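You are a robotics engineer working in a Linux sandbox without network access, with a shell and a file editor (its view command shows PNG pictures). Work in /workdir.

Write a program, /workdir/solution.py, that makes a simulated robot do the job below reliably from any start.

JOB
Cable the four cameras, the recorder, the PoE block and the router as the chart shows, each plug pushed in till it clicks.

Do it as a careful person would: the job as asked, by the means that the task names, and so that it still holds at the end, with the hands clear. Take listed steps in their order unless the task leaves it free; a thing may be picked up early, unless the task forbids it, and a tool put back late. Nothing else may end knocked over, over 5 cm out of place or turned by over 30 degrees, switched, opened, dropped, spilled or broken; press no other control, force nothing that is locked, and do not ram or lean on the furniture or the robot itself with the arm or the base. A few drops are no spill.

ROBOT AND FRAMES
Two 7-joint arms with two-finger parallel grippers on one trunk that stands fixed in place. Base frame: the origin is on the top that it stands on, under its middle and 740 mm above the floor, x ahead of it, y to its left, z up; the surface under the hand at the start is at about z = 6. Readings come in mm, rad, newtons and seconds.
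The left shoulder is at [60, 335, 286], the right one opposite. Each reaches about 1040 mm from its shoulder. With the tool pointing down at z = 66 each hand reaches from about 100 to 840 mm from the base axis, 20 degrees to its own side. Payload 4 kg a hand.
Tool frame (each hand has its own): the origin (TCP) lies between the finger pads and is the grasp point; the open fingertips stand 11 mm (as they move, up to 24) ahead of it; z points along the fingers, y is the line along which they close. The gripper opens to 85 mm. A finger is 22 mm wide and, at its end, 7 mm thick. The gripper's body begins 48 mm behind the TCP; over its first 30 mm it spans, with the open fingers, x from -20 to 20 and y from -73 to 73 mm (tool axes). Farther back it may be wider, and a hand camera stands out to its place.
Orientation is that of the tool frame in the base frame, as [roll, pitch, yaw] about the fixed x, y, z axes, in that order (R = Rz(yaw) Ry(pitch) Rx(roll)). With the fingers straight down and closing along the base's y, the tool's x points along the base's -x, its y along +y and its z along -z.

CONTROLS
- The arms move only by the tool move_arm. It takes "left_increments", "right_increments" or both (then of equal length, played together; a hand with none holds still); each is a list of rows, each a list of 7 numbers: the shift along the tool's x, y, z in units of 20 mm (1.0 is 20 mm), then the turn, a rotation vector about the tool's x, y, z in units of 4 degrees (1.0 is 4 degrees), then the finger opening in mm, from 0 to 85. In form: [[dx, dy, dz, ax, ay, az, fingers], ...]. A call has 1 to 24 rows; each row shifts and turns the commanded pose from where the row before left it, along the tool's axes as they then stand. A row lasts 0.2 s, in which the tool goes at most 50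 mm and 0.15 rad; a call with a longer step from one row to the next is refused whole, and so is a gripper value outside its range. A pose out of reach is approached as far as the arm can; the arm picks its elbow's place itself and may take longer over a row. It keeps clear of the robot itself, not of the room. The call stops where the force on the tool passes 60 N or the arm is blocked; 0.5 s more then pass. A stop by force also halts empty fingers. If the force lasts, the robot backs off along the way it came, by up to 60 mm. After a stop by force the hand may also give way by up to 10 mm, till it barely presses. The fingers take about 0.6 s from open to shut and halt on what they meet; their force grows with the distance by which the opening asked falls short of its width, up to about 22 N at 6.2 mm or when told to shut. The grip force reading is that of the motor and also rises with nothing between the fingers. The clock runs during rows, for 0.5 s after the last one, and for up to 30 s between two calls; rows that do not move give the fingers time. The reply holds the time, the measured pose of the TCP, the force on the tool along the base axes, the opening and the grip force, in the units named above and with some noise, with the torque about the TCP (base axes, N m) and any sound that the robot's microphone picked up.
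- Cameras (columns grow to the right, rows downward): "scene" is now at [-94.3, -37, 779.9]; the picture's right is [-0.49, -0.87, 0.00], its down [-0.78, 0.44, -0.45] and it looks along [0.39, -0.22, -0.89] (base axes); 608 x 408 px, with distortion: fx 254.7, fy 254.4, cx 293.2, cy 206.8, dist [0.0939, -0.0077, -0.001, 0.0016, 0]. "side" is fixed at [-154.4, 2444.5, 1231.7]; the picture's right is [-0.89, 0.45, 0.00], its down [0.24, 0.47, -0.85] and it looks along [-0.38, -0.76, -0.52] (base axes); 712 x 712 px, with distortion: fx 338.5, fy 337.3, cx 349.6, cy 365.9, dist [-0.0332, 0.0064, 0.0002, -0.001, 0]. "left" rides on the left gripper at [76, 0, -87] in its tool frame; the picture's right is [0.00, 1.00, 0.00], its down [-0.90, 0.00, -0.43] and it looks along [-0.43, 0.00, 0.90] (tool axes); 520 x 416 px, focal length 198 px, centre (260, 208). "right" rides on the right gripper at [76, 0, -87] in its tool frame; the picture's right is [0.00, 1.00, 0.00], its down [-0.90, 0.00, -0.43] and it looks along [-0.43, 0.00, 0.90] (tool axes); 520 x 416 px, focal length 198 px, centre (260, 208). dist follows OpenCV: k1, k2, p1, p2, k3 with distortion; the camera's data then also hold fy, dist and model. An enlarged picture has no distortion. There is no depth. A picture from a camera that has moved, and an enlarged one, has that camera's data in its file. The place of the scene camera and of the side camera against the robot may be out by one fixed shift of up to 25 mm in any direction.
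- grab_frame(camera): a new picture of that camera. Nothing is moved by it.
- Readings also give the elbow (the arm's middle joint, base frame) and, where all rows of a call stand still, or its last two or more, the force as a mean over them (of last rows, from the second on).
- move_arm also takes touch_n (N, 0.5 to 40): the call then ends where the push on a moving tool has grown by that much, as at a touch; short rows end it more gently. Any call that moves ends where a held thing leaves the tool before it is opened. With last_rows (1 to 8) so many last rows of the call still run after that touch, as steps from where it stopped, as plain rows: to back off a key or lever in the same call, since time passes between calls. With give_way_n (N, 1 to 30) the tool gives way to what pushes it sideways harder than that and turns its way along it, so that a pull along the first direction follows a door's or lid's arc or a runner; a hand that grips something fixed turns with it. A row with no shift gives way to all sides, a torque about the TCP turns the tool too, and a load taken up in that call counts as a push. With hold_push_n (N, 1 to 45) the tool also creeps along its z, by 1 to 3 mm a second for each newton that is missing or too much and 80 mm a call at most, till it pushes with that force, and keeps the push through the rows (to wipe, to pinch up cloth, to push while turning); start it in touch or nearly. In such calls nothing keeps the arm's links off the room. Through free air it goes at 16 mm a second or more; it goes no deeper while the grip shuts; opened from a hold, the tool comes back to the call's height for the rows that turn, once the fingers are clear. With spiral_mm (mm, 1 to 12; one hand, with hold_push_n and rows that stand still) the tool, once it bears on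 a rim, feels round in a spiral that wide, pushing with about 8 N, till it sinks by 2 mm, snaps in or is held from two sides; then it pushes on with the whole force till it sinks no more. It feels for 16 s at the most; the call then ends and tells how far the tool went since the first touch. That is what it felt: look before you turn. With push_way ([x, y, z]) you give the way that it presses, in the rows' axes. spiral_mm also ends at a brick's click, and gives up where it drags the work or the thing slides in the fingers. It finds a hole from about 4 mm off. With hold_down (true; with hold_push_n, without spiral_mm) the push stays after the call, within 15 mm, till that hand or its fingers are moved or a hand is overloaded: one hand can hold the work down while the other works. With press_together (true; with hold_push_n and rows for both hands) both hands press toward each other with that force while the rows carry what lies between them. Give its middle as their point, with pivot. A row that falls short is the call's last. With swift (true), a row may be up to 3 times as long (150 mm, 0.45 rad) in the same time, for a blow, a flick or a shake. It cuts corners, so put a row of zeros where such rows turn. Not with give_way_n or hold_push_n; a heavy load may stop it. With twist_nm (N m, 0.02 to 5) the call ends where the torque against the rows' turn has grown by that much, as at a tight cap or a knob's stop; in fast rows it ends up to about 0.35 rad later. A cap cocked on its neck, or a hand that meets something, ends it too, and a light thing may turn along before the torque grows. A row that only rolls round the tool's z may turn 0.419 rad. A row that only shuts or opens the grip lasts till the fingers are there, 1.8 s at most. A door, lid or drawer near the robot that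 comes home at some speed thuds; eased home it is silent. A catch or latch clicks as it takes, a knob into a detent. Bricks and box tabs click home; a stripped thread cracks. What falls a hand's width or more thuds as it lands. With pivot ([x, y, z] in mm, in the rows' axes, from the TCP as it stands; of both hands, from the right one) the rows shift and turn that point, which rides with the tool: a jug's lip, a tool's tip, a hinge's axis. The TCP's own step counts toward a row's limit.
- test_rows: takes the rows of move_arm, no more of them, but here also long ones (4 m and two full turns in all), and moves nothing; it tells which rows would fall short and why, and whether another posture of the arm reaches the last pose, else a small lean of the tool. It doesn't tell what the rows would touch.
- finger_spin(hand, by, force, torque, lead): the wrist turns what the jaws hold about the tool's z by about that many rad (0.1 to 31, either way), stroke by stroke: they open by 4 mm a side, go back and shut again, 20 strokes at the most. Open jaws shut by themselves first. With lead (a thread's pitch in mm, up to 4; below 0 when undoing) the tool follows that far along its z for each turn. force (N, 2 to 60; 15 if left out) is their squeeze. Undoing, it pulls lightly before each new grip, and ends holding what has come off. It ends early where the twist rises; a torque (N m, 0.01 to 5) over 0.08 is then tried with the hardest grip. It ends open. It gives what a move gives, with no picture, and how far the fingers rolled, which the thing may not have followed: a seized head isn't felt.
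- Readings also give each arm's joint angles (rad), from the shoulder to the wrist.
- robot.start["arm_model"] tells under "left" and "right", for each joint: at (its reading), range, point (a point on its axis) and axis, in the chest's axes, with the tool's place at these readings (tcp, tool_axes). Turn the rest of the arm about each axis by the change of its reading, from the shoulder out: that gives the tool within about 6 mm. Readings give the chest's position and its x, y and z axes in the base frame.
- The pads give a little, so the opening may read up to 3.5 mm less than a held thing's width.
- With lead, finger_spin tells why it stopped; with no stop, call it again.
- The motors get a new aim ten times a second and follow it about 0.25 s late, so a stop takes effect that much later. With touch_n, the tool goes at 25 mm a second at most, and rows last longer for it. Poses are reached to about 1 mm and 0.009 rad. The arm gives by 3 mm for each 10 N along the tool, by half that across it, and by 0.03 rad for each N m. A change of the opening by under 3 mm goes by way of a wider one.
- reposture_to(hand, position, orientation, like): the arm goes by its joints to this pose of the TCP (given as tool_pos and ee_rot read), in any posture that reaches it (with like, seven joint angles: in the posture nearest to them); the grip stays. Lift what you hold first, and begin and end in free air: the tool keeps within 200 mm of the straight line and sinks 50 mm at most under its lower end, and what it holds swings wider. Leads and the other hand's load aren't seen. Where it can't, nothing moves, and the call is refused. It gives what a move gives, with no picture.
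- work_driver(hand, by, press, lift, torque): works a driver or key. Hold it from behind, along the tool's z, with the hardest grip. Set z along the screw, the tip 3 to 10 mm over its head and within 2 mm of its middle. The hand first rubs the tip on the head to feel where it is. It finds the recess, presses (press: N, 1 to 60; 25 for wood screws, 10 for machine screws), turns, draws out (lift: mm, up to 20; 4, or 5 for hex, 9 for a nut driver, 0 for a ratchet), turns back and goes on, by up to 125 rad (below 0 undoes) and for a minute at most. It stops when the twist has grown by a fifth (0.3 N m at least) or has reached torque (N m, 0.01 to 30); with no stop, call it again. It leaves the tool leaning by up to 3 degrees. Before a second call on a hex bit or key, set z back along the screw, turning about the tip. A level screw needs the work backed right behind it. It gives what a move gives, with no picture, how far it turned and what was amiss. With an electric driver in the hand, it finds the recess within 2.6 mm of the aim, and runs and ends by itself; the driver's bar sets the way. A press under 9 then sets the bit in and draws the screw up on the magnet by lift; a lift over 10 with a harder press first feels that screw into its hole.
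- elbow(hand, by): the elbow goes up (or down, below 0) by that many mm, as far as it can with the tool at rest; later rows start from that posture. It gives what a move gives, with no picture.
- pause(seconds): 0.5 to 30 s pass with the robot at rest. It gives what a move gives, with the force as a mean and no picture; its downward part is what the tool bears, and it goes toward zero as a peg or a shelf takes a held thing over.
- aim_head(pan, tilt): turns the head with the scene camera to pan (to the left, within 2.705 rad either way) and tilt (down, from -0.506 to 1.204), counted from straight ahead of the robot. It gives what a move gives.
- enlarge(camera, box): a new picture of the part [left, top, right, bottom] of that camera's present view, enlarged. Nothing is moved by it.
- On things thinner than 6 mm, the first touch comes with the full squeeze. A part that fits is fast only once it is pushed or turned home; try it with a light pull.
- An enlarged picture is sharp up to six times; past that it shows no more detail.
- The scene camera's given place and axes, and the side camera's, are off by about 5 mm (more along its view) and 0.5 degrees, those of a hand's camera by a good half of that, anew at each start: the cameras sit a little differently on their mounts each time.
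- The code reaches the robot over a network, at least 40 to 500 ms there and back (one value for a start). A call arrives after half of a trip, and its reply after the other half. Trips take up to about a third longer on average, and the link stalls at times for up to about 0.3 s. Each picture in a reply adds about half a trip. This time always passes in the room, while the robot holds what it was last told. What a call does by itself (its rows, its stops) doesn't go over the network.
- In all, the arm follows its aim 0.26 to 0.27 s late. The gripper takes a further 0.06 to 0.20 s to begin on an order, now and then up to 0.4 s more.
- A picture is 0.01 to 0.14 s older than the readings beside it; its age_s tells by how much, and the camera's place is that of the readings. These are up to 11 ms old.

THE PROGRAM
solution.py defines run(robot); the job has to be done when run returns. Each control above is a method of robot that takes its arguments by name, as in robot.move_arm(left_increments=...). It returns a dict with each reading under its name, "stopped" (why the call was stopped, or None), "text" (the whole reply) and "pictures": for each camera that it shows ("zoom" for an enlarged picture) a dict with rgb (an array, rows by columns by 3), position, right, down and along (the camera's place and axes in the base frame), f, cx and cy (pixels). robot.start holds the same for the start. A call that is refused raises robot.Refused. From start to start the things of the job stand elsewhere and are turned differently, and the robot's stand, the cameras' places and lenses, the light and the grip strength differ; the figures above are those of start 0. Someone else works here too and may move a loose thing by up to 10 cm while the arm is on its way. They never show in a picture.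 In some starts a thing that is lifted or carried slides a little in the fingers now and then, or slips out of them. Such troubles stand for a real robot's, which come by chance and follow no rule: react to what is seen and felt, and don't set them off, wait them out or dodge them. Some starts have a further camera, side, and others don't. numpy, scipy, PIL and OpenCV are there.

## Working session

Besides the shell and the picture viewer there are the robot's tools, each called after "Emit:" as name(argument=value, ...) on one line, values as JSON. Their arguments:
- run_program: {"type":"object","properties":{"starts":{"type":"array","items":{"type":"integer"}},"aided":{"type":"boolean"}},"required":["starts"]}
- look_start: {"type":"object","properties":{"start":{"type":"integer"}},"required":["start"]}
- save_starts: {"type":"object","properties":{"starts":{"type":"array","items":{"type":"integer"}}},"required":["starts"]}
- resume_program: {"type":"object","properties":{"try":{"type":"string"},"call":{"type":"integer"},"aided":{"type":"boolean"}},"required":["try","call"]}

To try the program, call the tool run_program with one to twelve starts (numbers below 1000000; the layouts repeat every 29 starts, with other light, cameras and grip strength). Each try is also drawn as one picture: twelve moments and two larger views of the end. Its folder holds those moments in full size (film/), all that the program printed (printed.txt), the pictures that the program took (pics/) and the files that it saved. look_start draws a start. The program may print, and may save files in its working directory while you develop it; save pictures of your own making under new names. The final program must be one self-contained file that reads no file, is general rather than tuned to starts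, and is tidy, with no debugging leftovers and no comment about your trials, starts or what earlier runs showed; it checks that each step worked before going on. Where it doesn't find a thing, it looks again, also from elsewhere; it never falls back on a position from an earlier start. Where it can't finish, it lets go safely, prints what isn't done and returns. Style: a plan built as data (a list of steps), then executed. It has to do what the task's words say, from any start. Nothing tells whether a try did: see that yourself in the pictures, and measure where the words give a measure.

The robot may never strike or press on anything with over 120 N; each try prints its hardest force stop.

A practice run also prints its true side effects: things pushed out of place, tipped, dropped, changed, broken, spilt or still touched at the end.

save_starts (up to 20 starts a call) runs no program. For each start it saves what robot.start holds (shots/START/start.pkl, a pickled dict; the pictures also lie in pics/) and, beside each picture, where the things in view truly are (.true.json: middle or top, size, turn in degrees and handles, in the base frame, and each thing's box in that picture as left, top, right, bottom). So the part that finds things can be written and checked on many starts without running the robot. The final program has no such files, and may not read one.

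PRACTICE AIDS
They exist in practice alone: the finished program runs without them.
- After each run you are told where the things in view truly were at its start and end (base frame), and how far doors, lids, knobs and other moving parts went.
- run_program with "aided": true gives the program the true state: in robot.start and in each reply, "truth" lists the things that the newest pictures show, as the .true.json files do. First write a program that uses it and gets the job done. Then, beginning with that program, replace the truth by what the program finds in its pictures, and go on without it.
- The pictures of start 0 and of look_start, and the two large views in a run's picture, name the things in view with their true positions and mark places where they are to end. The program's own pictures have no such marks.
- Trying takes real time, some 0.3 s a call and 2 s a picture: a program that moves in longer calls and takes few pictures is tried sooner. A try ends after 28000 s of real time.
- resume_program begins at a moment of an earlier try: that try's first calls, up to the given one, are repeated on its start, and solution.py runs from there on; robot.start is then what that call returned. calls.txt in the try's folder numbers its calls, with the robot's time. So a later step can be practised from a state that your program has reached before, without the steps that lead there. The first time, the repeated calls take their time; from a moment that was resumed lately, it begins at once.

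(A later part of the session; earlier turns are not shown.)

```bash
cd /workdir; cat dev/build.sh; cat src/c_things.py src/c_plugs.py src/c_sockets.py
```

```text
#!/bin/bash
# usage: build.sh [main parts...]
cd /workdir; cat src/a_base.py src/b_pattern.py src/c_things.py src/c_plugs.py src/c_sockets.py src/d_arm.py "$@" > solution.py; python3 -m py_compile solution.py


# ---------------------------------------------------------------- the things on the bench
# The row of devices has its origin on the bench, under the recorder's port PoE 1.

RECORDER_TOP = 41.2
RECORDER_MARKS = np.array([[3.5, y, RECORDER_TOP] for y in (0, -32, -64, -96, -160)])

ROW = (Pattern()
       .panel((0, 152), (-184, 24), RECORDER_TOP, -BRIGHT, 12)
       .panel((0, 92), (-317, -209), 34.0, BRIGHT, 10)
       .panel((0, 80), (-453, -341), 34.0, BLUE - BRIGHT, 10))

MARKS = Pattern()
for mark in RECORDER_MARKS:
    MARKS.panel((mark[0] - 2.1, mark[0] + 2.1), (mark[1] - 1.6, mark[1] + 1.6), RECORDER_TOP, BRIGHT, 1.0)

PORTS = {'camera A': (0, 204, 14.2), 'recorder PoE 1': (0, 0, 16.2), 'recorder PoE 2': (0, -32, 16.2),
         'recorder PoE 3': (0, -64, 16.2), 'recorder LAN': (0, -160, 16.2), 'router 1': (0, -232, 16.2),
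         'router 2': (0, -264, 16.2), 'PoE block uplink': (0, -366, 16.2), 'PoE block 1': (0, -404, 16.2),
         'camera D': (0, -530, 14.2)}
OPENING = Pattern().panel(0, (-6.3, 6.3), (-4.1, 7.0), -BRIGHT, 1.0)

# What stands about the row and has to be kept clear of: a box's lowest and highest corner, and a radius around it.
FAR = 2000
OBSTACLES = np.array([
    (-FAR, -FAR, -FAR, FAR, -640, FAR, 0),    # side wall
    (340, -FAR, -FAR, FAR, FAR, FAR, 0),      # back wall
    (-FAR, -FAR, -FAR, FAR, FAR, 0, 0),       # bench
    (195, -520, 0, FAR, 0, 360, 0),           # chart
    (175, 18, 0, FAR, 165, 132, 0),           # bullet cameras
    (65, 204, 0, 65, 204, 15, 43),            # dome camera A: foot, ball and port
    (65, 204, 0, 65, 204, 59, 34),
    (0, 192, 0, 30, 216, 27, 0),
    (65, -530, 0, 65, -530, 15, 43),          # dome camera D
    (65, -530, 0, 65, -530, 59, 34),
    (0, -542, 0, 30, -518, 27, 0),
    (0, -455, 0, 152, 24, 42, 0),             # recorder, router and PoE block
    (20, 385, 0, FAR, FAR, 330, 0),           # the neighbouring job's chart
], float)


def room_at(points):
    """How far points in the row's frame are from the nearest obstacle."""
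    points = np.asarray(points)[..., None, :]
    outside = np.maximum(np.maximum(OBSTACLES[:, :3] - points, points - OBSTACLES[:, 3:6]), 0)
    return (np.linalg.norm(outside, axis=-1) - OBSTACLES[:, 6]).min(-1)


def find_row(views):
    """The row's pose, roughly, from wide views."""
    places = np.array([(x, y, 0, 0, 0, 0) for x in range(250, 560, 6) for y in range(-250, 360, 6)], float)
    best = places[ROW.scores(views, Pose(), places, 8.0).argmax()]
    return ROW.fit(views, Pose(best[:3]), (10, 10, 0, 0, 0, 5), (5.0, 2.5))[0]


def find_marks(view, row, slack):
    """The white marks over the recorder's ports that the view shows, and their pixels."""
    steps = np.arange(-slack, slack + 0.1, 1.1)
    changes = np.array([(x, y, z, 0, 0, 0) for x in steps for y in steps for z in 0.7 * steps[::3]])
    best = changes[np.argsort(-MARKS.scores([view], row, changes, 1.2))[:3]]
    pose, score = max((MARKS.fit([view], MARKS.changed(row, change), (2, 2, 2, 0, 0, 1.5), (1.0, 0.8), 96) for change in best),
                      key=lambda entry: entry[1])
    marks, pixels = [], []
    for mark in RECORDER_MARKS:
        centre = pose(mark)
        for _ in range(2):
            plan = Plan(centre[:2] - 3.2, centre[:2] + 3.25, centre[2], 0.1)
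            light = view.sample(view.rgb, plan.points).mean(-1)
            dark, bright = np.percentile(light, [25, 90])
            weight = np.clip((light - dark) / (bright - dark + 1), 0.3, 0.7) - 0.3 + 1e-9
            centre = np.tensordot(weight, plan.points, 2) / weight.sum()
        if score > 0.6 and bright > 2 * dark and np.linalg.norm(centre - pose(mark)) < 1.2 and view.shows(plan.points).all():
            marks.append(mark)
            pixels.append(view.project(centre))
    note('marks', pose, score, len(marks))  #dev
    return np.reshape(marks, (-1, 3)), np.reshape(pixels, (-1, 2))


def calibrate(views, row):
    """How the camera really sits on its mount, and the row's pose, from views of the recorder's marks."""
    def unpack(v):
        return Pose(v[:3], Rotation.from_rotvec(np.radians(v[3:6])).as_matrix()), Pose.at(v[6:9], v[9])

    def misses(v):
        correction, pose = unpack(v)
        rows = [v[:3] / (3, 3, 5), v[3:6] / 0.3, v[8:9] / 0.2]
        for view, (marks, pixels) in zip(views, sightings):
            view.camera = view.tool * CAMERA * correction
            rows.append((view.project(pose(marks)) - pixels).ravel() / 0.2)
        return np.concatenate(rows)

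    values = [0] * 6 + [*row.p, row.heading]
    for slack in (22, 3.3):
        sightings = [find_marks(view, unpack(values)[1], slack) for view in views]
        values = least_squares(misses, values, loss='soft_l1').x
        miss = np.percentile(np.abs(misses(values)), 90) * 0.2
        note('calibration', values, miss)  #dev
    if miss > 1.2 or sum(len(marks) >= 3 for marks, _ in sightings) < len(views) - 1:
        raise Trouble("the recorder's marks weren't seen well")
    return unpack(values)


# ---------------------------------------------------------------- the leads
# A plug's origin is in its middle.

TIP, SEATED = 22.3, 12.5   # the plug's tip, and how far that goes into a port
BOOT = -3.5                # the middle of the block that the fingers hold

# Each lead's colour against the bench's, as logarithms of red, green and blue, and the cue for its edges.
Colour = namedtuple('Colour', 'tint cue')
COLOURS = {'white': Colour((0.37, 0.34, 0.29), 2 * BRIGHT),
           'black': Colour((-1.0, -1.03, -1.06), -BRIGHT),
           'red': Colour((0.06, -0.78, -0.85), np.array([0.8, -0.4, -0.4])),
           'orange': Colour((0.25, -0.28, -0.79), np.array([0.7, 0.0, -0.7])),
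           'pink': Colour((0.33, -0.11, 0.01), np.array([1.6, -1.2, -0.4])),
           'purple': Colour((-0.35, -0.67, -0.14), np.array([0.2, -1.4, 1.2]))}
SHADES = (0, -0.25, -0.45)   # the bench itself, and shadows on it


def with_latch(pattern, spacing):
    pattern.edge((22.4, -2.6, 5.3), (22.4, 2.6, 5.3), -X, Z, BRIGHT, spacing / 2)
    for side in (1, -1):
        pattern.edge((12.3, side * 2.93, 5.5), (22, side * 2.93, 5.2), -side * Y, Z, BRIGHT, spacing)
        pattern.edge((11.9, side * 1.9, 5.6), (11.9, side * 2.7, 5.6), X, Z, BRIGHT, spacing / 2)
        pattern.edge((3.5, side * 1.6, 7.6), (11.5, side * 1.6, 5.9), -side * Y, Z, BRIGHT, spacing)
    return pattern.edge((2.7, -1.3, 7.6), (2.7, 1.3, 7.6), X, Z, BRIGHT, spacing / 3)


def with_ribs(pattern, cue, spacing):
    for side in (1, -1):
        pattern.edge((-11, side * 5.1, 0), (-22, side * 3.5, 0), -side * Y, Z, cue, spacing)
        pattern.edge((-25, side * 2.35, 0), (-33, side * 2.35, 0), -side * Y, Z, cue, spacing)
    return pattern


def boot_pattern(colour, spacing, half_width=6.6, top=4.8):
    """A plug's coloured part, which looks much the same whichever way up it lies."""
    cue, pattern = COLOURS[colour].cue, Pattern()
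    for side in (1, -1):
        pattern.edge((-7.5, side * half_width, top - 1.5), (3, side * half_width, top - 1.5), -side * Y, Z, cue, spacing * 0.7)
        pattern.edge((3.3, side * (half_width - 2), top), (3.3, side * (half_width - 0.6), top), -X, Z, cue, spacing / 4)
    return with_ribs(pattern, cue, spacing)


def plug_pattern(colour, spacing):
    return with_latch(boot_pattern(colour, spacing), spacing)


def held_pattern(colour):
    """What shows of a plug between the fingers, where its boot lies in their shade."""
    pattern = with_ribs(with_latch(Pattern(), 1.0), COLOURS[colour].cue, 2.5)
    for side in (1, -1):
        pattern.edge((3.3, side * 2.5, 4.8), (3.3, side * 5.0, 4.8), -X, Z, -BRIGHT, 0.6)
    return pattern


def lead_masks(view, plan):
    """Where on the plan each colour shows."""
    logs, shown = plan.of(view)
    coarse = max(1, round(1.5 / plan.grain))
    levels = np.clip((logs[::coarse, ::coarse] - 2.3) * 75, 0, 255).astype(np.uint8)
    bench = cv2.resize(cv2.medianBlur(levels, 41), logs.shape[1::-1]) / 75 + 2.3
    tints = {name: colour.tint for name, colour in COLOURS.items()}
    tints['black'] = np.log(0.28 + 17 / np.exp(bench))   # it stands out less where the bench is dim
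    offs = [logs - bench - tint for tint in (*SHADES, *tints.values())]
    misfits = [off.var(-1) / 0.06 ** 2 + off.mean(-1) ** 2 / 0.2 ** 2 for off in offs]
    nearest = np.argmin(misfits, 0)
    masks = {name: (nearest == index) & shown for index, name in enumerate(COLOURS, len(SHADES))}
    gleams = ndimage.binary_closing(masks['black'], iterations=round(2 / plan.grain))
    masks['black'] |= gleams & (nearest > 0) & (nearest < len(SHADES))
    return masks


def find_plugs(view, plan, mask, colour):
    """(score, pose) for each plug of that colour that lies on the plan, the plainest first."""
    solid = ndimage.binary_fill_holes(ndimage.binary_closing(mask, iterations=2))
    width = ndimage.distance_transform_edt(solid) * plan.grain
    peaks = np.argwhere((width == ndimage.maximum_filter(width, round(11 / plan.grain))) & (width > 3.5) & (width < 10))
    pattern, tried, found = plug_pattern(colour, 2.0), [], []
    for peak in sorted(peaks, key=lambda cell: -width[tuple(cell)]):
        middle = plan.points[tuple(peak)]
        if len(tried) == 8 or any(np.linalg.norm(middle - other) < 7 for other in tried):
            continue
        tried.append(middle)
        guesses = [Pose.at(middle, heading).ahead(-BOOT) for heading in range(0, 360, 10)]
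        guesses.sort(key=lambda pose: -pattern.scores([view], pose, np.zeros((1, 6)), 2.0)[0])
        other = next(pose for pose in guesses if abs(wrapped(pose.heading - guesses[0].heading)) > 35)
        found.append(max((pattern.fit([view], guess, (5, 4, 0, 0, 0, 15), (1.8, 1.1), 96)[::-1]
                          for guess in (guesses[0], other)), key=lambda entry: entry[0]))
    plugs = []
    for score, pose in sorted(found, key=lambda entry: -entry[0]):
        flanks = min(plan.value(solid, pose(grid((-8, 1), y))).mean() for y in ((3, 6), (-5, -2)))
        cable = plan.value(solid, pose(grid((-40, -12), (-1, 2)))).mean()
        apart = all((np.abs(other.inverse()(pose(BOOT * X))[:2]) > (36, 8)).any() for _, other in plugs)
        if score > 0.3 and flanks > 0.55 and cable > 0.4 and apart:
            plugs.append((score, pose))
    return plugs


# ---------------------------------------------------------------- the bullet cameras' loose sockets
# A socket's origin is in its face, on the line along which a plug goes in.

SOCKETS = {'camera B': 'B', 'camera C': 'C'}
SOCKET_AXIS = 8.6
LABEL = np.array([11.6, 0, 11.2])
SOCKET = (Pattern()
          .panel((LABEL[0] - 7.5, LABEL[0] + 7.5), (-7.5, 7.5), LABEL[2], YELLOW, 1.2)
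          .edge((3, -8, 10.6), (3, 8, 10.6), X, Z, BRIGHT, 1.0))
NOTCH = (Pattern()   # the top of its opening, with the slot for the latch
         .panel(0, (-1.9, 1.9), (5.3, 7.2), -BRIGHT, 0.5, '+lr')
         .edge((0, 3.6, 4.1), (0, 5.5, 4.1), -Z, -X, -BRIGHT, 0.4)
         .edge((0, -3.6, 4.1), (0, -5.5, 4.1), -Z, -X, -BRIGHT, 0.4))


def yellow(tints):
    return (tints @ YELLOW > 0.55) & (tints[..., 0] - tints[..., 1] < 0.33)


def label_mask(view, plan):
    logs, shown = plan.of(view)
    return yellow(logs - np.median(logs[shown], 0)) & shown


def letter_on(view, socket):
    """B has a bar across its middle, where C is open."""
    def shade(x, y):
        return view.sample(view.logs(), socket(LABEL + np.stack(np.meshgrid(x, y, [0]), -1)[:, :, 0]))[..., :2].mean()
    paper, stem = shade([-4, 0, 4], [-5.5, 5.5]), shade([-2, 0, 2], [1.6, 2.2])
    note('letter', paper, stem, shade([0, 0.4, 0.8], [-1.4, -0.6, 0.2]))  #dev
    return 'B' if shade([0, 0.4, 0.8], [-1.4, -0.6, 0.2]) < (paper + stem) / 2 else 'C'


def find_sockets(view, row):
    """The poses of the sockets that lie with their labels up, by their letters."""
    plan = Plan(row.p[:2] + (-70, -20), row.p[:2] + (200, 182), SOCKET_AXIS + LABEL[2], 0.5)
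    patches, count = ndimage.label(ndimage.binary_fill_holes(ndimage.binary_closing(label_mask(view, plan), iterations=2)))
    found = []
    for index in range(1, count + 1):
        points = plan.points[patches == index]
        if 90 < len(points) * plan.grain ** 2 < 400:
            guesses = [Pose.at(points.mean(0), heading).ahead(*-LABEL) for heading in range(0, 360, 10)]
            guess = max(guesses, key=lambda pose: SOCKET.scores([view], pose, np.zeros((1, 6)), 1.5)[0])
            pose, score = SOCKET.fit([view], guess, (2, 2, 0, 0, 0, 8), (1.5, 0.8), 96)
            note('socket', row.inverse() * pose, score)  #dev
            if score > 0.35:
                found.append((score, letter_on(view, pose), pose))
    return {letter: pose for _, letter, pose in sorted(found, key=lambda entry: entry[0])}
```

```bash
cd /workdir; cat src/d_arm.py src/e_scene.py
```

```text
# ---------------------------------------------------------------- the arms

FRAME, FOCAL = np.array([520, 416]), 198.2
HAND_BALLS = np.array([[76, 0, -87, 25], [-30, 0, -120, 25], [45, 0, -165, 25], [0, 0, -125, 40],
                       [0, 38, -55, 22], [0, -38, -55, 22], [0, 20, -20, 15], [0, -20, -20, 15],
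                       [0, 10, 10, 11], [0, -10, 10, 11]], float)
MAST_BALLS = np.array([[-z / 9, 0, z, 45] for z in range(0, 800, 60)], float)


def balls(points, tool):
    """The arm as balls (x, y, z, radius), from its shoulder to its hand."""
    joints = [points[1], points[3], points[5], tool([0, 0, -165])]
    links = np.vstack([np.linspace(a, b, n) for a, b, n in zip(joints, joints[1:], (7, 6, 4))])
    return np.vstack([np.column_stack([links, np.full(len(links), 46.0)]),
                      np.column_stack([tool(HAND_BALLS[:, :3]), HAND_BALLS[:, 3]])])


def gap_between(a, b):
    return (np.linalg.norm(a[:, None, :3] - b[None, :, :3], axis=2) - a[:, None, 3] - b[None, :, 3]).min()


class Arm:
    def __init__(self, cell, name):
        self.cell, self.name = cell, name
        self.chain = Chain(cell.reply['arm_model'][name], np.array(cell.reply['chest position']))
        self.side = np.sign(self.chain.shoulder[1])
        self.opening = float(np.clip(self.reading('opening'), 0, 85))
        self.correction, self.shift = Pose(), np.zeros(3)
        self.other, self.parked = None, False
        self.row = None        # the row's pose by this arm's readings
        self.load = None       # the pose of what it holds, in the tool's frame
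        self.aim = self.pose   # the commanded pose; the hand lands a little off it, anew with each move

    def reading(self, what):
        return np.array(self.cell.reply[f'{self.name}_{what}'], float)

    @property
    def pose(self):
        return Pose(self.reading('tool_pos'), Rotation.from_euler('xyz', self.reading('ee_rot')).as_matrix())

    @property
    def joints(self):
        return self.reading('joint angles')

    def body(self, q=None):
        points, _, tool = self.chain.forward(self.joints if q is None else q)
        return balls(points, tool)

    # ------------------------------------------------------------ planning

    def pedestal(self):
        return np.array([[*self.chain.shoulder[:2], z, 48] for z in range(40, 300, 60)])

    def margin(self, states, other):
        """The least room (mm) along the states, to the surroundings, the robot and the joints' ends."""
        least, hand = 40.0, len(HAND_BALLS)
        fixed = np.vstack([MAST_BALLS, self.other.pedestal(), other])
        own = self.pedestal()
        for q, points, tool, miss in states:
            body = balls(points, tool)[2:]
            ends = np.minimum(q - self.chain.low, self.chain.high - q) * [200, 200, 200, 500, 200, 200, 200]
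            least = min(least, gap_between(body, fixed) - 10, gap_between(body[-hand - 4:], own) - 10,
                        40 - 10 * miss, ends.min() - 5)
            if self.cell.row is not None:
                gaps = room_at(self.cell.row.inverse()(body[:, :3])) - body[:, 3]
                least = min(least, gaps[:-hand].min() - 15, 40 + 10 * gaps[-hand:].min())
            if least < -30:
                break
        return least

    def swing(self, postures):
        """The states on the way through the postures, by the joints."""
        for start, end in zip(postures, postures[1:]):
            for q in np.linspace(start, end, 3 + int(np.abs(end - start).max() * 6))[1:]:
                points, _, tool = self.chain.forward(q)
                yield q, points, tool, max(0.0, 110 - tool.p[2])

    def ratings(self, route, other):
        """(margin along the route, posture) for postures at the route's start."""
        for swivel, flipped in itertools.product((0, -15, 15, -30, 30, -45, 45), (True, False)):
            q = self.chain.posture(route[0], swivel, flipped)
            if q is not None:
                yield self.margin(self.chain.follow(q, route), other) - (swivel / 20) ** 2, q

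    def postures(self, route, other):
        return sorted(self.ratings(route, other), key=lambda entry: -entry[0])

    def can(self, route):
        """Whether some posture has room for the route, once the other arm is out of the way."""
        ends = (self.chain.posture(pose, 0, False) for pose in route)
        if not all(q is not None and q[3] < self.chain.high[3] - 0.04 for q in ends):
            return False
        other = self.other.body() if self.other.parked else self.other.pedestal()
        return any(margin > 8 for margin, _ in self.ratings(route, other))

    # ------------------------------------------------------------ moving

    def move(self, *route, mm=40, rest=0, opening=None, **options):
        """Goes along the route in straight lines, mm to a row, and rests for some rows; tells if nothing stopped it."""
        self.opening, self.parked = self.opening if opening is None else float(opening), False
        poses, rows, stopped = [self.aim], [], None
        for start, goal in zip((self.aim, *route), route):
            for step in start.towards(goal, mm, min(7.0, max(2.0, mm / 4))):
                change = poses[-1].inverse() * step
                shift = np.round(change.p / 20, 2)   # the robot takes rows to two decimals
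                swing = np.round(np.degrees(Rotation.from_matrix(change.R).as_rotvec()) / 4, 2)
                rows.append([*shift.tolist(), *swing.tolist(), self.opening])
                poses.append(poses[-1] * Pose(shift * 20, Rotation.from_rotvec(np.radians(swing * 4)).as_matrix()))
        rows += [[0.0] * 6 + [self.opening]] * rest
        for first in range(0, len(rows), 24):
            stopped = self.cell.call('move_arm', **{f'{self.name}_increments': rows[first:first + 24]}, **options)['stopped']
            if stopped:
                note('   stopped', self.name, re.sub('.*hand.: ', '', stopped)[:60], self.pose, self.reading('contact_force'))  #dev
                break
        self.aim = poses[-1]
        if stopped:
            row = re.search(r'row (\d+)', stopped)
            row = first + int(row[1]) if row else len(poses)
            touched = 'asked' in stopped and row < len(poses)
            self.aim = poses[row - 1].nearest_towards(poses[row], self.pose) if touched else self.pose
        if route:
            off = self.aim.inverse() * self.pose
            self.aim = self.aim.between(self.pose, 0.2 if np.linalg.norm(off.p) < 2.5 and angle_of(off.R) < 1.5 else 1)
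        return not stopped

    def nudge(self, *route, force, mm=20, opening=None):
        """Goes slowly along the route till it meets that force; tells whether it got to the end."""
        return self.move(*route, mm=mm, opening=opening, touch_n=force)

    def grip(self, opening, rows=4):
        self.move(opening=opening, rest=rows)
        return float(self.reading('opening'))

    def travel(self, *route, then=(), mm=40, opening=None):
        """Goes through free air along the route, in a posture that also suits the poses that come then."""
        other = self.other.body()
        margin = self.margin(self.chain.follow(self.joints, [*route, *then]), other)
        note('   travel', self.name, route[-1], 'margin', margin)  #dev
        if margin < np.clip(self.margin(self.chain.follow(self.joints, [self.pose]), other) - 3, -5, 12):
            route = self.change_posture(route, then, margin, other)
        if not self.move(*route, mm=mm, rest=1, opening=opening) or np.linalg.norm(self.pose.p - route[-1].p) > 12:
            raise Trouble(f'the {self.name} hand did not get where it was sent')

    def change_posture(self, route, then, margin, other):
        """Takes a better posture, high over the route's start, if there is one, and gives the route that is left."""
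        here, choices = self.pose, []
        first = next((i for i, pose in enumerate(route) if np.linalg.norm((pose.p - here.p)[:2]) > 1), len(route) - 1)
        aloft = [q for _, q in self.postures([hand_at((400, self.side * 250, 480))], other)]
        for height, cost in ((140, 0), (280, 3)):
            start, station = (pose.at_height(max(pose.p[2], height)) for pose in (here, route[first]))
            rise = list(self.chain.follow(self.joints, [start]))
            risen, rising = rise[-1][0], self.margin(rise[2:], other) + 15
            for better, q in self.postures([station, *route[first:], *then], other)[:6]:
                by = [min(aloft, key=lambda via: np.linalg.norm(via - end)) for end in (risen, q)]
                for way in ([risen, q], [risen, by[0], q], [risen, *by, q]):
                    room = min(better, rising, self.margin(list(self.swing(way))[1:], other) + 8)
                    choices.append((min(room, 28) - cost - 3 * np.abs(np.diff(way, axis=0)).max(1).sum(), room, start, way))
                    if room > min(better, 28) - 1:
                        break
            if any(room > 26 for _, room, _, _ in choices):
                break
        choices = [choice for choice in choices if choice[1] > max(margin + 4, 0)]
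        if not choices:
            if margin < 0:
                raise Trouble(f'the {self.name} arm has no room for its way')
            return route
        _, room, start, way = max(choices, key=lambda choice: choice[0])
        note('   reposture', self.name, way[-1], len(way), room)  #dev
        self.move(start)
        for q in way[1:]:
            self.swing_to(q)
        return route[first:]

    def swing_to(self, q, splits=3):
        """Goes to the posture by the joints, in parts where the robot refuses the whole."""
        pose, half = self.chain.forward(q)[2], (self.joints + q) / 2
        path = np.array([tool.p for _, _, tool, _ in self.swing([self.joints, q])])
        chord = np.linspace(self.pose.p, pose.p, len(path) + 1)[1:]
        if np.linalg.norm(path - chord, axis=1).max() < 170 and path[:, 2].min() > chord[:, 2].min() - 40 or not splits:
            try:
                self.cell.call('reposture_to', hand=self.name, position=pose.p.tolist(), like=q.tolist(),
                               orientation=Rotation.from_matrix(pose.R).as_euler('xyz').tolist())
                self.aim = self.pose
                return
            except Trouble:
                if not splits:
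                    raise
        self.swing_to(half, splits - 1)
        self.swing_to(q, splits - 1)

    def park(self):
        """Goes up and out to its own side."""
        if not self.parked:
            risen = self.pose.at_height(max(self.pose.p[2], 150))
            spot = (350, 480, 380) if self.side > 0 else (370, -330, 380)
            goals = [hand_at(spot, heading) for heading in (0, -40, 40, -80, 80)]
            self.travel(risen, max(goals, key=lambda goal: min(25, self.margin(
                self.chain.follow(self.joints, [risen, goal]), self.other.body()))))
            self.parked = True

    # ------------------------------------------------------------ looking

    def view(self, picture):
        return View(picture, float(self.reading('opening')), self.correction, self.shift)

    def look(self, target, width):
        """An enlarged picture that spans about width (mm) at the target."""
        seen = (self.pose * CAMERA * self.correction).inverse()(target)
        half = np.clip(width / np.linalg.norm(seen) * FOCAL / FRAME[0], 1 / 6, 1) * FRAME / 2
        middle = np.clip(seen[:2] / max(seen[2], 1.0) * FOCAL + FRAME / 2, half, FRAME - half)
        box = np.round(np.concatenate([middle - half, middle + half])).astype(int).tolist()
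        return self.view(self.cell.call('enlarge', camera=self.name, box=box)['pictures']['zoom'])

    def learn_camera(self):
        """Looks at the recorder from several sides to learn how the camera sits, and where the row is."""
        row = self.cell.row
        middle = row(RECORDER_MARKS[[0, -1]].mean(0))
        poses = [hand_at(middle + offset, heading, lean) for offset, heading, lean in (
            ((40, 80, 110), 0, 0), ((20, 0, 75), -45, 0), ((10, 0, 95), 0, 14), ((20, 0, 75), 45, 0), ((40, -80, 110), 0, 0))]
        self.travel(self.pose.at_height(max(self.pose.p[2], 220)), poses[0].at_height(220), then=poses, opening=85)
        views, offsets = [], []
        for pose in poses:
            self.travel(pose)
            views.append(self.look(middle, 215))
            keep(views[-1], f'{self.name}_cal')  #dev
            offsets.append((self.pose * CAMERA).p - views[-1].given.p)
        self.shift = np.mean(offsets, 0)
        self.correction, self.row = calibrate([View(view.picture, 85, shift=self.shift) for view in views], row)
        self.cell.row = self.row


# ---------------------------------------------------------------- what lies on the bench

PLAIN = 0.4   # a lower score may not be a plug at all


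class Scene:
    """The leads that one view from above shows within a rectangle."""

    def __init__(self, view, row, low, high, grain):
        self.view, self.row, self.plan = view, row, Plan(low, high, 5.0, grain)
        spots = row.inverse()(self.plan.points)
        self.open = (room_at(spots + 20 * Z) > 2) & (spots[..., 1] < 330) & view.shows(self.plan.points)
        self.masks = {name: mask & self.open for name, mask in lead_masks(view, self.plan).items()}
        self.masks['white'] &= spots[..., 0] < -3   # farther back lie the cameras' own white cables

    def plugs(self, colour):
        """(score, pose) for each plug of that colour that isn't in a port, the plainest first."""
        found = find_plugs(self.view, self.plan, self.masks[colour], colour)
        return [(score, plug) for score, plug in found if not self.in_port(plug)]

    def in_port(self, plug):
        for port in PORTS.values():
            boot = self.view.cast(self.row(port - (TIP - SEATED - BOOT) * X), 5)
            if np.linalg.norm(boot - plug(BOOT * X)) < 9 and abs(wrapped(plug.heading - self.row.heading)) < 20:
                return True
        bench = np.median(self.view.sample(self.view.logs(), self.plan.points[::10, ::10]), (0, 1))
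        label = plug.at_height(SOCKET_AXIS + LABEL[2])(grid((15, 27), (-6, 7)))
        return yellow(self.view.sample(self.view.logs(), label[None]) - bench).mean() > 0.25

    def lead(self, colour):
        """The points of a lead, without stray specks."""
        patches, _ = ndimage.label(self.taken([colour]), np.ones((3, 3)))
        sizes = np.bincount(patches.ravel()) * self.plan.grain ** 2
        return self.plan.points[(patches > 0) & (sizes[patches] > 150)]

    def is_left(self, colour, plug):
        """Whether the plug ends the left leg of its U."""
        return plug.inverse()(self.lead(colour))[:, 1].sum() < 0

    def taken(self, colours):
        """Where one of those leads lies."""
        size = max(2, round(2 / self.plan.grain))
        return ndimage.binary_opening(np.any([self.masks[colour] for colour in colours], 0), np.ones((size, size)))

    def covered(self, pose, x, y, but=None):
        """How many square mm of a rectangle about the pose lie on leads."""
        return self.plan.value(self.taken(set(COLOURS) - {but}), pose(grid(x, y))).sum()

    def lying_on(self, colour):
        """For each other lead, how many square mm of it lie in the breaks of this one."""
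        size = round(12 / self.plan.grain)
        own, bridged = np.zeros_like(self.open, np.uint8), np.zeros_like(self.open)
        own[tuple(np.round((self.lead(colour)[:, :2] - self.plan.low) / self.plan.grain).astype(int).T)] = 1
        for heading in range(0, 180, 15):
            reach = np.round(size * turn(Z, heading)[:2, 0]).astype(int)
            line = cv2.line(np.zeros((2 * size + 1,) * 2, np.uint8), (size - reach).tolist(), (size + reach).tolist(), 1)
            bridged |= cv2.morphologyEx(own, cv2.MORPH_CLOSE, line) > 0
        return {other: (bridged & self.taken([other])).sum() * self.plan.grain ** 2 for other in COLOURS if other != colour}

    def trace(self, colour, plug):
        """Poses along the cable behind a plug, 5 mm apart and facing the plug."""
        middle = ndimage.gaussian_filter(self.masks[colour].astype(np.float32), 2 / self.plan.grain)
        poses = [plug.level().ahead(-22)]
        while len(poses) < 24:
            ways = [poses[-1] * Pose.at((0, 0, 0), bend) for bend in (0, -4, 4, -8, 8, -13, 13, -19, 19)]
            scores = [self.plan.value(middle, way(np.outer([-4, -7, -10, -14, -18], X))).mean() for way in ways]
            if max(scores) < 0.2:
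                break
            poses.append(ways[np.argmax(scores)].ahead(-5))
        return poses[1:]
```

```bash
cd /workdir; cat src/f_holds.py; cat src/z_exp.py src/y_dev.py
```

```text
# ---------------------------------------------------------------- holding things

# The hand's pose in the thing's frame, the fingers' opening before and after, and how much higher they may grip.
Grip = namedtuple('Grip', 'hold opening width slack')

HOLDER_LEAN, JOIN_LEAN = -32, 27   # the hands that join a socket and a plug lean away from each other
LOW, OVER_CABLES = 0.8, 5.5        # heights of the fingertips over the bench


def tips_at(point, lean, width):
    """The hand's pose when its fingers, shut on that width, end over the point and reach down to it."""
    return hand_at(point, 0, lean).moved(z=11 * abs(np.sin(np.radians(lean)))).ahead(z=-fingertips(width))


def plug_hold(lean):
    """The hand's pose in a plug's frame: as low as the bench allows, and just clear of a port's face."""
    front = min(3.5 + max(lean, 0) / 10, 7.5 + 29 * np.tan(np.radians(lean)))
    return tips_at((front - 11 * np.cos(np.radians(lean)), 0, LOW - 5), lean, 13)


def socket_hold(lean):
    """The hand's pose in a socket's frame; all leans share the spot on which the pads press."""
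    return hand_at((14, 0, 17 - SOCKET_AXIS), 0, lean).ahead(z=6.5 - fingertips(21))


def lean_of(load):
    return np.degrees(np.arctan2(load.R[2, 0], -load.R[0, 0]))


def lying(plug):
    """A plug's pose as it is gripped: level, and on the bench unless it plainly lies on something."""
    return plug.level().at_height(plug.p[2] if plug.p[2] > 7 else 5)


def boot_grip(scene, plug, colour, lean):
    """A grip on the plug's boot, or None if something lies on it or leaves the fingers no room."""
    plug, hold = lying(plug), plug_hold(lean)
    if scene.covered(plug, (-17, 2), (-5, 6), but=colour) > 20:
        return None
    tips = hold([0, 0, fingertips(13)])
    x = tips[0] + np.array([-12.5, 12.5])
    for opening in (28, 23, 19):
        lane = opening / 2 + 8
        if scene.covered(plug, x, (9, lane)) + scene.covered(plug, x, (1 - lane, -8)) < 8:
            return Grip(hold, opening, 13, max(2, 1.3 - tips[2]))
    if lean == 0 or plug.p[2] > 9:
        raised = max(0, OVER_CABLES - LOW + 5 - plug.p[2])
        return Grip(hold.moved(z=raised), 19, 13, max(1.5, 1.3 - tips[2] - raised))
    return None


def cable_grip(scene, plug, colour, lean):
    """A grip on the cable behind the plug, where it lies most free."""
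    def crowding(entry):
        index, place = entry
        return index + scene.covered(place, (-14, 15), (-16, 17), but=colour)

    places = scene.trace(colour, plug)[2:]
    if not places:
        return None
    _, place = min(enumerate(places), key=crowding)
    return Grip(lying(plug).inverse() * place.at_height(0) * tips_at((0, 0, LOW), lean, 5), 16, 5, 2.5)


def take(arm, thing, grip, shut=0):
    """Comes down on a thing and shuts the fingers on it."""
    hand = thing * grip.hold
    arm.nudge(hand.moved(z=30), hand.moved(z=14), force=5, opening=grip.opening)
    if not arm.nudge(hand, force=3, mm=2.5):
        note('touched', arm.pose.p - hand.p)  #dev
        arm.move(arm.pose.moved(z=1.2))
    if arm.pose.p[2] - hand.p[2] > grip.slack:
        raise Trouble("something lay in the fingers' way")
    width = arm.grip(shut, 5)
    note('take', arm.name, width, arm.pose.p - hand.p, arm.reading('contact_force'))  #dev
    if not -2.5 < width - grip.width < 2.5:
        raise Trouble('the fingers did not shut on the thing as they should')
    arm.load = arm.pose.inverse() * thing


def see_held(arm, colour):
    """Measures how the plug sits in the fingers, and makes sure that it can go into a port like that."""
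    pattern, lean = held_pattern(colour), lean_of(arm.load)
    expected = arm.pose * Pose(arm.load.p * (1, 0, 1), hand_at((0, 0, 0), 0, lean).R.T)
    view = arm.look(expected([8, 0, 0]), 85)
    keep(view, 'held_' + colour, load=(arm.load.p, arm.load.R))  #dev
    pose, score = pattern.fit([view], expected, (7, 1.5, 2, 0, 12, 3), (1.2, 0.6))
    pose, share = pattern.refine([view], pose, expected, (3, 1, 1.5, 1, 8, 2))
    ray = expected(8 * X) - view.camera.p
    pose = pose.moved(*0.75 * ray * (ray @ (expected(8 * X) - pose(8 * X))) / (ray @ ray))   # one view hardly tells distance
    front = (pose.inverse() * arm.pose)([[-11, 0, fingertips(13)], [-11, 0, fingertips(13) - 30]])[:, 0].max()
    note('held', colour, expected.inverse() * pose, score, share, 'front', front)  #dev
    if share < 0.25 or front > TIP - SEATED - 0.7 or not 11 < arm.reading('opening') < 15.5:
        raise Trouble(f'the {colour} plug does not sit well in the fingers')
    arm.load = arm.pose.inverse() * pose
    return view


def put_down(arm, height):
    """Lowers what the hand holds until it rests; gives the height at which it does."""
    def lowered(z):
        return arm.aim.moved(z=min(0, z - (arm.pose * arm.load).p[2]))

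    if arm.nudge(lowered(height + 14), force=5):
        arm.nudge(lowered(height - 1), force=2.5, mm=2.5)
    return (arm.pose * arm.load).p[2]


def let_go(arm):
    arm.grip(min(85, max(arm.opening, arm.reading('opening') + 9)))
    arm.load = None
    arm.nudge(arm.aim.moved(z=45), force=8)


# ---------------------------------------------------------------- pushing a plug in

class Port:
    """An opening for a plug; that of a held socket goes with the hand that holds it."""

    def __init__(self, pose, holder=None):
        self.holder, self.place = holder, holder.pose.inverse() * pose if holder else pose

    @property
    def pose(self):
        return self.holder.pose * self.place if self.holder else self.place


def tip_in(arm, port):
    return (port.pose.inverse() * arm.pose * arm.load)(TIP * X)


def tip_to(arm, port, depth, y=0.0, z=0.0):
    return port.pose.ahead(depth - TIP, y, z) * arm.load.inverse()


def poke(arm, port, y, z):
    """Pushes the plug lightly against that spot of the port; tells whether it went in and locked."""
    clicks, tip = arm.cell.clicks, tip_in(arm, port)
    clear = np.clip(tip[0], -4.5, 0) - 2.5
    way = [tip_to(arm, port, clear, *tip[1:]), tip_to(arm, port, clear, y, z)]
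    if port.holder:   # a stop by force would make the holder give way, so the arms' own give limits this push
        arm.move(*way, tip_to(arm, port, 4, y, z), mm=2.5, rest=3)
        note('probe', np.array([y, z]), tip_in(arm, port), arm.reading('contact_force'), port.holder.reading('contact_force'))  #dev
        way = []
    if way or port.pose.R[:, 0] @ arm.reading('contact_force') > -4.5:
        arm.nudge(*way, tip_to(arm, port, SEATED + 4, y, z), force=7, mm=1.5)
        note('poke', np.array([y, z]), tip_in(arm, port), arm.reading('contact_force'), arm.cell.clicks - clicks)  #dev
    if not 11 < arm.reading('opening') < 15.5:
        raise Trouble('the plug slipped from the fingers')
    if tip_in(arm, port)[0] > 4 and arm.cell.clicks == clicks:
        arm.nudge(tip_to(arm, port, SEATED + 6, y, z), force=13, mm=1.5)
        note('harder', tip_in(arm, port), arm.reading('contact_force'), arm.cell.clicks - clicks)  #dev
    depth = tip_in(arm, port)[0]
    if arm.cell.clicks > clicks and depth > SEATED - 4:
        return True
    if depth > 4 and not arm.nudge(tip_to(arm, port, depth - 8, y, z), force=8, mm=1):
        note('holds', tip_in(arm, port), arm.reading('contact_force'), arm.cell.clicks - clicks)  #dev
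        arm.nudge(tip_to(arm, port, depth, y, z), force=12, mm=1.5)
        return depth > SEATED - 2.5
    return False


def push_in(arm, sight):
    """Tries the spots where the hole most likely is, till the plug clicks; sight() looks and gives the port."""
    steps = np.arange(-4, 4.1, 0.2)
    y, z = np.meshgrid(steps, steps, indexing='ij')
    likely, untried = (1 + (y / 1.0) ** 2 + (z / 1.6) ** 2) ** -2.5, np.ones_like(y)
    for _ in range(4):
        port = sight()
        for _ in range(7):
            best = ndimage.gaussian_filter(likely * untried, 2.5).argmax()
            if poke(arm, port, y.flat[best], z.flat[best]):
                return
            _, hit_y, hit_z = tip_in(arm, port)
            untried *= 1 - 0.92 * np.exp(-((y - hit_y) / 0.65) ** 4 - ((z - hit_z) / 0.65) ** 4)
        untried **= 0.6
        arm.nudge(tip_to(arm, port, -10), force=8, mm=4)
    raise Trouble('the plug did not click')

def run(robot):
    job=Job(robot); c=job.cell; L,R=c.left,c.right
    c.row=find_row([a.look(a.pose([0,0,200]),2000) for a in (L,R)]); key=tuple(np.round(c.row.p[:2]/50).astype(int))
    kind={(8,1):'A',(8,3):'B',(7,2):'C',(7,0):'D'}[key]; note(kind)
    L.park(); R.learn_camera(); row=job.row
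    def survey(y,n):
        m=row([-150,y,0]); R.travel(R.pose.at_height(max(R.pose.p[2],150)),hand_at(m+(45,0,290)),opening=85)
        v=R.look(m,600); keep(v,'survey'+n); return Scene(v,row,m[:2]-(190,250),m[:2]+(190,250),1.0)
    sc=survey(-220,'0'); plugs=sorted([p for _,p in sc.plugs('red')[:2]],key=lambda p:-p.p[1]); note(plugs)
    mid=np.mean([p.p for p in plugs],0)
    L.travel(hand_at(mid+(-60,300,250),-90,50)); L.parked=True
    def shot(n):
        R.move(rest=4); keep(L.look(mid+(-60,0,90),560),n); note(n,R.pose,R.reading('contact_force'),R.reading('opening'))
    def go(*poses):
        R.nudge(*(p*R.load.inverse() for p in poses),force=12)
    def boot(plug):
        s,p,up=job.inspect(R,plug,'red',0,[lying(plug)]); p=lying(p); take(R,p,boot_grip(s,p,'red',0) or Grip(plug_hold(0),23,13,4)); return p
    try:
        if kind=='A':
            pts=sc.lead('red'); far=pts[np.argsort(-np.linalg.norm(pts-mid,axis=1))[:60]].mean(0); far[0]+=1.5
            b=Pose.at((*far[:2],2.5),90); g=Grip(tips_at((0,0,-1.7),0,5),22,5,3); note(b)
            R.travel((b*g.hold).at_height(150),(b*g.hold).moved(z=45),then=[b*g.hold,(b*g.hold).moved(x=200,z=200)]); take(R,b,g)
            for x,z in ((0,50),(30,110),(80,170),(120,230)): go(b.moved(x=x,z=z)); shot('z%d'%z)
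            go(b.moved(x=120,z=160)); shot('back1'); go(b.moved(x=60,z=90)); shot('back2'); go(b.moved(z=10)); shot('back3'); put_down(R,3); let_go(R)
            sc=survey(-220,'1')
            R.travel((b*g.hold).at_height(150),(b*g.hold).moved(z=45),then=[b*g.hold,(b*g.hold).moved(x=200,z=200)]); take(R,b,g)
            go(b.moved(x=30,z=110),b.moved(x=120,z=200),b.moved(x=180,z=150)); shot('fw1'); go(b.moved(x=230,z=70)); shot('fw2'); go(b.moved(x=250,z=10)); shot('fw3'); put_down(R,3); let_go(R)
            survey(-220,'2')
        if kind=='B':
            p=boot(plugs[1]); q=p.at_height(45); go(q); shot('up')
            for r in (45,80,0,-60): go(q*Pose.at((0,0,0),0,0,r)); shot('roll%d'%r)
            go(q)
            for z in (150,250,330,400): go(p.at_height(z)); shot('z%d'%z)
            for z in (300,200,100): go(p.at_height(z)); shot('d%d'%z)
            put_down(R,5); let_go(R); survey(-220,'1')
        if kind=='C':
            p=boot(plugs[1])
            for x,z in ((-20,100),(-50,200),(-70,300),(-70,380)): go(p.moved(x=x).at_height(z)); shot('z%d'%z)
            L.park(); L.travel(hand_at(mid+(-60,560,250),-90,50)); L.parked=True; mid=mid+(0,200,0)
            g=row*Pose((-60,-32,5))
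            go(g.moved(x=-60,y=120).at_height(380)); shot('over'); go(g.moved(x=-50,y=100).at_height(250)); shot('d250'); go(g.moved(x=-20,y=40).at_height(130)); shot('d130'); go(g.at_height(30)); shot('d30')
            put_down(R,5); let_go(R); L.park(); survey(-220,'1'); survey(0,'2')
        if kind=='D':
            p=boot(plugs[0])
            for y,z in ((0,80),(-60,120),(-120,120),(-180,80),(-200,20)): go(p.moved(y=y).at_height(z)); shot('y%d'%-y)
            put_down(R,5); let_go(R); survey(-300,'1')
    except Trouble as t: note('TROUBLE',t)

class Cell:
    def __init__(self, robot):
        self.robot, self.reply, self.row = robot, robot.start, None
        LOG[:]=[self]
        self.left, self.right = Arm(self,'left'), Arm(self,'right')
        self.left.other, self.right.other = self.right, self.left
    def call(self, control, **a):
        reply = getattr(self.robot, control)(**a)
        if control!='enlarge': self.reply = reply
        return reply
```

```bash
cd /workdir; sed -n 1,270p src/g_job.py
```

```text
# ---------------------------------------------------------------- the job

# The chart: each lead's colour and its two ports, the left one first.
CHART = {'white': ('camera A', 'recorder PoE 1'),
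         'red': ('camera B', 'recorder PoE 2'),
         'orange': ('camera C', 'recorder PoE 3'),
         'black': ('recorder LAN', 'router 1'),
         'purple': ('router 2', 'PoE block uplink'),
         'pink': ('PoE block 1', 'camera D')}

Step = namedtuple('Step', 'colour port')
Lead = namedtuple('Lead', 'boots points under')   # as it lies, in the row's frame; under: how much of each lead lies on it

TILES = (-430, -160, 110)                       # three views along the row show the whole bench
SOCKET_PLACE = (8, 87, SOCKET_AXIS)             # where a socket is held, as far forward as its cable reaches
STANDBY = Pose.at((-150, -30, 75), dip=20)      # where its plug waits meanwhile


def place_of(port):
    return np.array(PORTS.get(port, SOCKET_PLACE), float)


def carried(start, goal, swing, height):
    """A plug's way from the bench, turning by swing, and down to the goal."""
    return [Pose.at(start.p + (goal.p - start.p) * u, start.heading + swing * u, goal.angles[1] * u).at_height(height)
            for u in np.linspace(0, 1, 2 + int(abs(swing) / 60))] + [goal]


def looks_at(plug, lean):
    """The hand's poses for a look from above and one from behind."""
    return [hand_at(plug.level()([55, 0, 0]), plug.heading, min(lean, 0)).at_height(128),
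            (plug.level() * plug_hold(lean)).moved(z=45)]


def hindrance(colour, lead, other_colour, other):
    """How much it hinders to plug a lead in while the other one still lies loose."""
    left, right = (place_of(port)[1] for port in CHART[colour])
    around = np.linspace(0, np.pi, 60)
    depth = np.sqrt(180 ** 2 - (0.6 * (left - right)) ** 2)
    loop = np.column_stack([-depth * np.sqrt(np.abs(np.sin(around))), right + (left - right) * np.cos(around / 2) ** 2])

    def nearness(points, reach):
        return np.clip(2 - np.linalg.norm(loop[:, None] - points[:, :2], axis=2).min(0) / reach, 0, 1)

    return (3 * nearness(other.boots, 18).sum() + nearness(other.points[::20], 8).max(initial=0)
            + min(lead.under[other_colour] / 12, 4))


EXP = False  #dev
class Cell:
    """The robot, and what it last reported."""

    def __init__(self, robot):
        self.robot, self.reply, self.row, self.clicks = robot, robot.start, None, 0
        LOG[:] = [self]  #dev
        self.left, self.right = Arm(self, 'left'), Arm(self, 'right')
        self.left.other, self.right.other = self.right, self.left

    def call(self, control, **arguments):
        try:
            reply = getattr(self.robot, control)(**arguments)
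        except self.robot.Refused as refusal:
            note('   refused', str(refusal)[:200])  #dev
            raise Trouble(f'the robot refused {control}') from refusal
        self.n = getattr(self, "n", 0) + 1  #dev
        if control != 'enlarge':
            self.reply = reply
        if reply.get('heard') not in (None, 'snap'): note('   HEARD', reply.get('heard'))  #dev
        self.clicks += 'snap' in str(reply.get('heard'))
        return reply


class Job:
    def __init__(self, robot):
        self.cell = Cell(robot)
        self.seated = set()   # the ports that have their plugs
        self.last_seen = {}   # colour: where along the row its loose plugs last lay

    @property
    def row(self):
        return self.cell.row

    def port(self, name):
        return self.row * Pose(place_of(name))

    def anchor(self, colour):
        """The port that one end of the lead is in already, if any."""
        return next((self.port(end) for end in CHART[colour] if end in self.seated), None)

    def arms_for(self, y):
        """Both arms, the one that suits that y better first."""
        return sorted((self.cell.left, self.cell.right), key=lambda arm: arm.side * (100 - y) + 100 * arm.parked)

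    # ------------------------------------------------------------ getting to know the bench

    def learn(self):
        arms = self.cell.left, self.cell.right
        for heading in (0, 25, -25):
            if all(arm.row is None for arm in arms):
                self.cell.row = find_row([arm.look(arm.pose([0, 0, 200]), 2000) for arm in arms])
            note('row', self.row)  #dev
            try:
                for arm in arms:
                    if arm.row is None:
                        arm.other.park()
                        arm.learn_camera()
                return
            except Trouble as trouble:
                note('TROUBLE', trouble)  #dev
                for arm in arms:
                    arm.travel(arm.pose.at_height(350), hand_at((450, 200 * arm.side - 50, 350), heading))
        raise Trouble('the recorder was not found')

    def survey(self, y):
        """Looks down on the bench in front of the row, about that y along it."""
        middle = self.row([-130, np.clip(y, TILES[0], TILES[-1]), 0])
        arm = self.arms_for(middle[1])[0]
        arm.other.park()
        arm.travel(arm.pose.at_height(max(arm.pose.p[2], 150)), hand_at(middle + (45, 0, 290)), opening=85)
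        view = arm.look(middle, 500)
        keep(view, 'survey')  #dev
        return Scene(view, self.row, middle[:2] - (190, 250), middle[:2] + (190, 250), 1.0)

    def loose_plugs(self, scene, colour):
        """(score, pose) for the lead's loose plugs."""
        ports = [self.port(end).inverse() for end in CHART[colour] if end in self.seated and end in PORTS]
        return [(score, plug) for score, plug in scene.plugs(colour) if score > 0.5 or not any(
            (np.abs(port(plug(BOOT * X))[:2]) < (45, 9)).all() for port in ports)][:2 - (self.anchor(colour) is not None)]

    def find_plug(self, colour, port):
        """The scene, and the loose plug in it that is to go into the port."""
        left, y, choices = port == CHART[colour][0], self.last_seen.get(colour, 0), []
        for centre in [y, *sorted(TILES, key=lambda tile: abs(tile - y))]:
            scene = self.survey(centre)
            plugs = self.loose_plugs(scene, colour)
            note('plugs', colour, [(round(score, 2), self.row.inverse() * plug) for score, plug in plugs])  #dev
            if len(plugs) == 2 and plugs[1][0] > PLAIN:
                choices.append((1, scene, max((plug for _, plug in plugs), key=lambda plug: plug.p[1] * (left - 0.5))))
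            choices += [(score, scene, plug) for score, plug in plugs
                        if self.anchor(colour) is not None or scene.is_left(colour, plug) == left]
            if plugs and plugs[0][0] > PLAIN:
                break
        if not choices:
            raise Trouble(f'no loose {colour} plug was found')
        _, scene, plug = max(choices, key=lambda choice: choice[0])
        self.last_seen[colour] = self.row.inverse()(plug.p)[1]
        return scene, plug

    # ------------------------------------------------------------ fetching a plug

    def swing(self, plug, colour, port):
        """How far the plug is to turn on its way, so that its lead ends without a loop."""
        heading, anchor = wrapped(plug.heading - self.row.heading), self.anchor(colour)
        if anchor is None:
            return -heading
        bent = 90 if plug.p[1] > anchor.p[1] else 270
        return (0 if port == CHART[colour][0] else 360) - (bent + wrapped(heading - bent))

    def way_to(self, plug, colour, port):
        goal = self.row * STANDBY if port in SOCKETS else self.port(port).ahead(-TIP - 10)
        return carried(plug, goal, self.swing(plug, colour, port), 110 if self.anchor(colour) is None else 70)

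    def whole_way(self, plug, colour, port):
        """All the poses that a plug takes, from the bench into the port."""
        return [lying(plug), *self.way_to(plug, colour, port), self.port(port).ahead(SEATED - TIP)]

    def choose(self, plug, colour, port):
        """An arm and a lean with which the plug can be picked up and taken into the port, or None."""
        way = self.whole_way(plug, colour, port)
        choices = [(self.cell.right, JOIN_LEAN)] if port in SOCKETS else [
            (arm, lean) for lean in (0, -10, 12, -17) for arm in self.arms_for((plug.p[1] + way[-1].p[1]) / 2)]
        return next(((arm, lean) for arm, lean in choices
                     if arm.can([*looks_at(plug, lean), *(pose * plug_hold(lean) for pose in way)])), None)

    def reach(self, plug):
        """An arm and a lean with which the plug can at least be picked up."""
        for lean, arm in itertools.product((0, -12, 15, -25, 28), self.arms_for(plug.p[1])):
            if arm.can([*looks_at(plug, lean), lying(plug) * plug_hold(lean)]):
                return arm, lean
        raise Trouble('no hand reaches the plug')

    def inspect(self, arm, plug, colour, lean, way):
        """Looks closely at a plug; gives the scene around it, its pose, and whether its latch is up."""
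        above, behind = looks_at(plug, lean)
        arm.other.park()
        arm.travel(arm.pose.at_height(max(arm.pose.p[2], 150)), above.at_height(150), above, opening=28,
                   then=[behind, *(pose * plug_hold(lean) for pose in way)])
        middle = plug([-20, 0, 0])
        views = [arm.look(middle, 210)]
        keep(views[0], 'above_' + colour, guess=(plug.p, plug.R))  #dev
        scene = Scene(views[0], self.row, middle[:2] - 85, middle[:2] + 85, 0.5)
        near = [pose for _, pose in self.loose_plugs(scene, colour) if np.linalg.norm(pose.p - plug.p) < 25
                and abs(wrapped(pose.heading - plug.heading)) < 30]
        if not near:
            raise Trouble(f'the {colour} plug is no longer where it was seen')
        arm.move(looks_at(near[0], lean)[1], rest=1)
        views.append(arm.look(near[0].p, 90))
        keep(views[1], 'behind_' + colour, guess=(near[0].p, near[0].R))  #dev
        pattern = plug_pattern(colour, 1.2)
        plug, score = pattern.fit(views, near[0].moved(z=3), (5, 4, 6, 15, 15, 8), (1.5, 0.7))
        plug, share = pattern.refine(views, plug, plug, (5, 5, 5, 10, 10, 10))
        latch = with_latch(Pattern(), 1.2).scores(views, plug, np.zeros((1, 6)), 0.7)[0]
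        note('inspect', colour, self.row.inverse() * plug, score, share, latch)  #dev
        return scene, plug, latch > 0.25

    def fetch(self, colour, port):
        """Picks up a plug, latch up, and brings it near the port; gives the arm that holds it."""
        missed = None
        for _ in range(5):
            wide, plug = self.find_plug(colour, port)
            choice = self.choose(plug, colour, port)
            arm, lean = choice or self.reach(plug)
            note('choice', arm.name, lean, bool(choice), 'swing', self.swing(plug, colour, port))  #dev
            way = self.whole_way(plug, colour, port) if choice else [lying(plug)]
            scene, plug, upright = self.inspect(arm, plug, colour, lean, way)
            by_boot = upright and (missed is None or np.linalg.norm(plug.p - missed.p) > 12)
            grip = boot_grip(scene, plug, colour, lean)
            note('grip', grip and grip.opening, by_boot)  #dev
            try:
                if choice and by_boot and grip:
                    take(arm, lying(plug), grip)
                    break
                self.relay(arm, wide, scene, plug, colour, port, by_boot)
            except Trouble as trouble:
                note('TROUBLE', trouble)  #dev
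                self.recover()
                missed = plug if by_boot else None
        else:
            raise Trouble(f'the {colour} plug could not be picked up')
        if not arm.nudge(arm.aim.moved(z=25), force=9):
            raise Trouble(f'the {colour} plug is caught')
        see_held(arm, colour)
        if port in SOCKETS and lean_of(arm.load) < JOIN_LEAN - 6:
            raise Trouble(f'the {colour} plug has turned in the fingers')
        self.carry(arm, self.way_to(lying(plug), colour, port))
        self.last_seen[colour] = place_of(port)[1]
        return arm

    def carry(self, arm, way):
        """Takes what the hand holds along the way, pulling only lightly."""
        if not arm.nudge(*(pose * arm.load.inverse() for pose in way), force=9):
            raise Trouble('the lead was caught on its way')

    def relay(self, arm, wide, scene, plug, colour, port, by_boot):
        """Moves a plug to a clear place, from which it can be taken into its port."""
        start = lying(plug)
        grips = (grip(scene, plug, colour, lean) for grip in (boot_grip, cable_grip)[not by_boot:] for lean in (0, -12, 15, -25, 28))
        grip = next((grip for grip in grips if grip and arm.can([start.moved(z=45) * grip.hold, start * grip.hold])), None)
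        if grip is None:
            raise Trouble(f'the {colour} lead offers no grip')
        drawn = start.moved(z=4).ahead(-40) if grip.width < 13 else start
        for spot in self.clear_spots(wide, plug, colour, port):
            way = carried(drawn, spot.moved(z=15), wrapped(spot.heading - start.heading), 60)
            route = [pose * grip.hold for pose in (start.moved(z=45), start, drawn, *way, spot)]
            if arm.can(route) and self.choose(spot, colour, port):
                break
        else:
            raise Trouble(f'there is no clear place for the {colour} plug')
        note('RELAY', grip.opening, grip.width, 'to', self.row.inverse() * spot)  #dev
        arm.travel(route[0], then=route[1:])
        take(arm, start, grip)
        self.carry(arm, [start.moved(z=4), drawn.at_height(start.p[2] + 4), *way])
        put_down(arm, 5.5)
        let_go(arm)
        self.last_seen[colour] = self.row.inverse()(spot.p)[1]

    def clear_spots(self, scene, plug, colour, port):
        """Poses at which a plug would lie free, the best for its way to the port first."""
```

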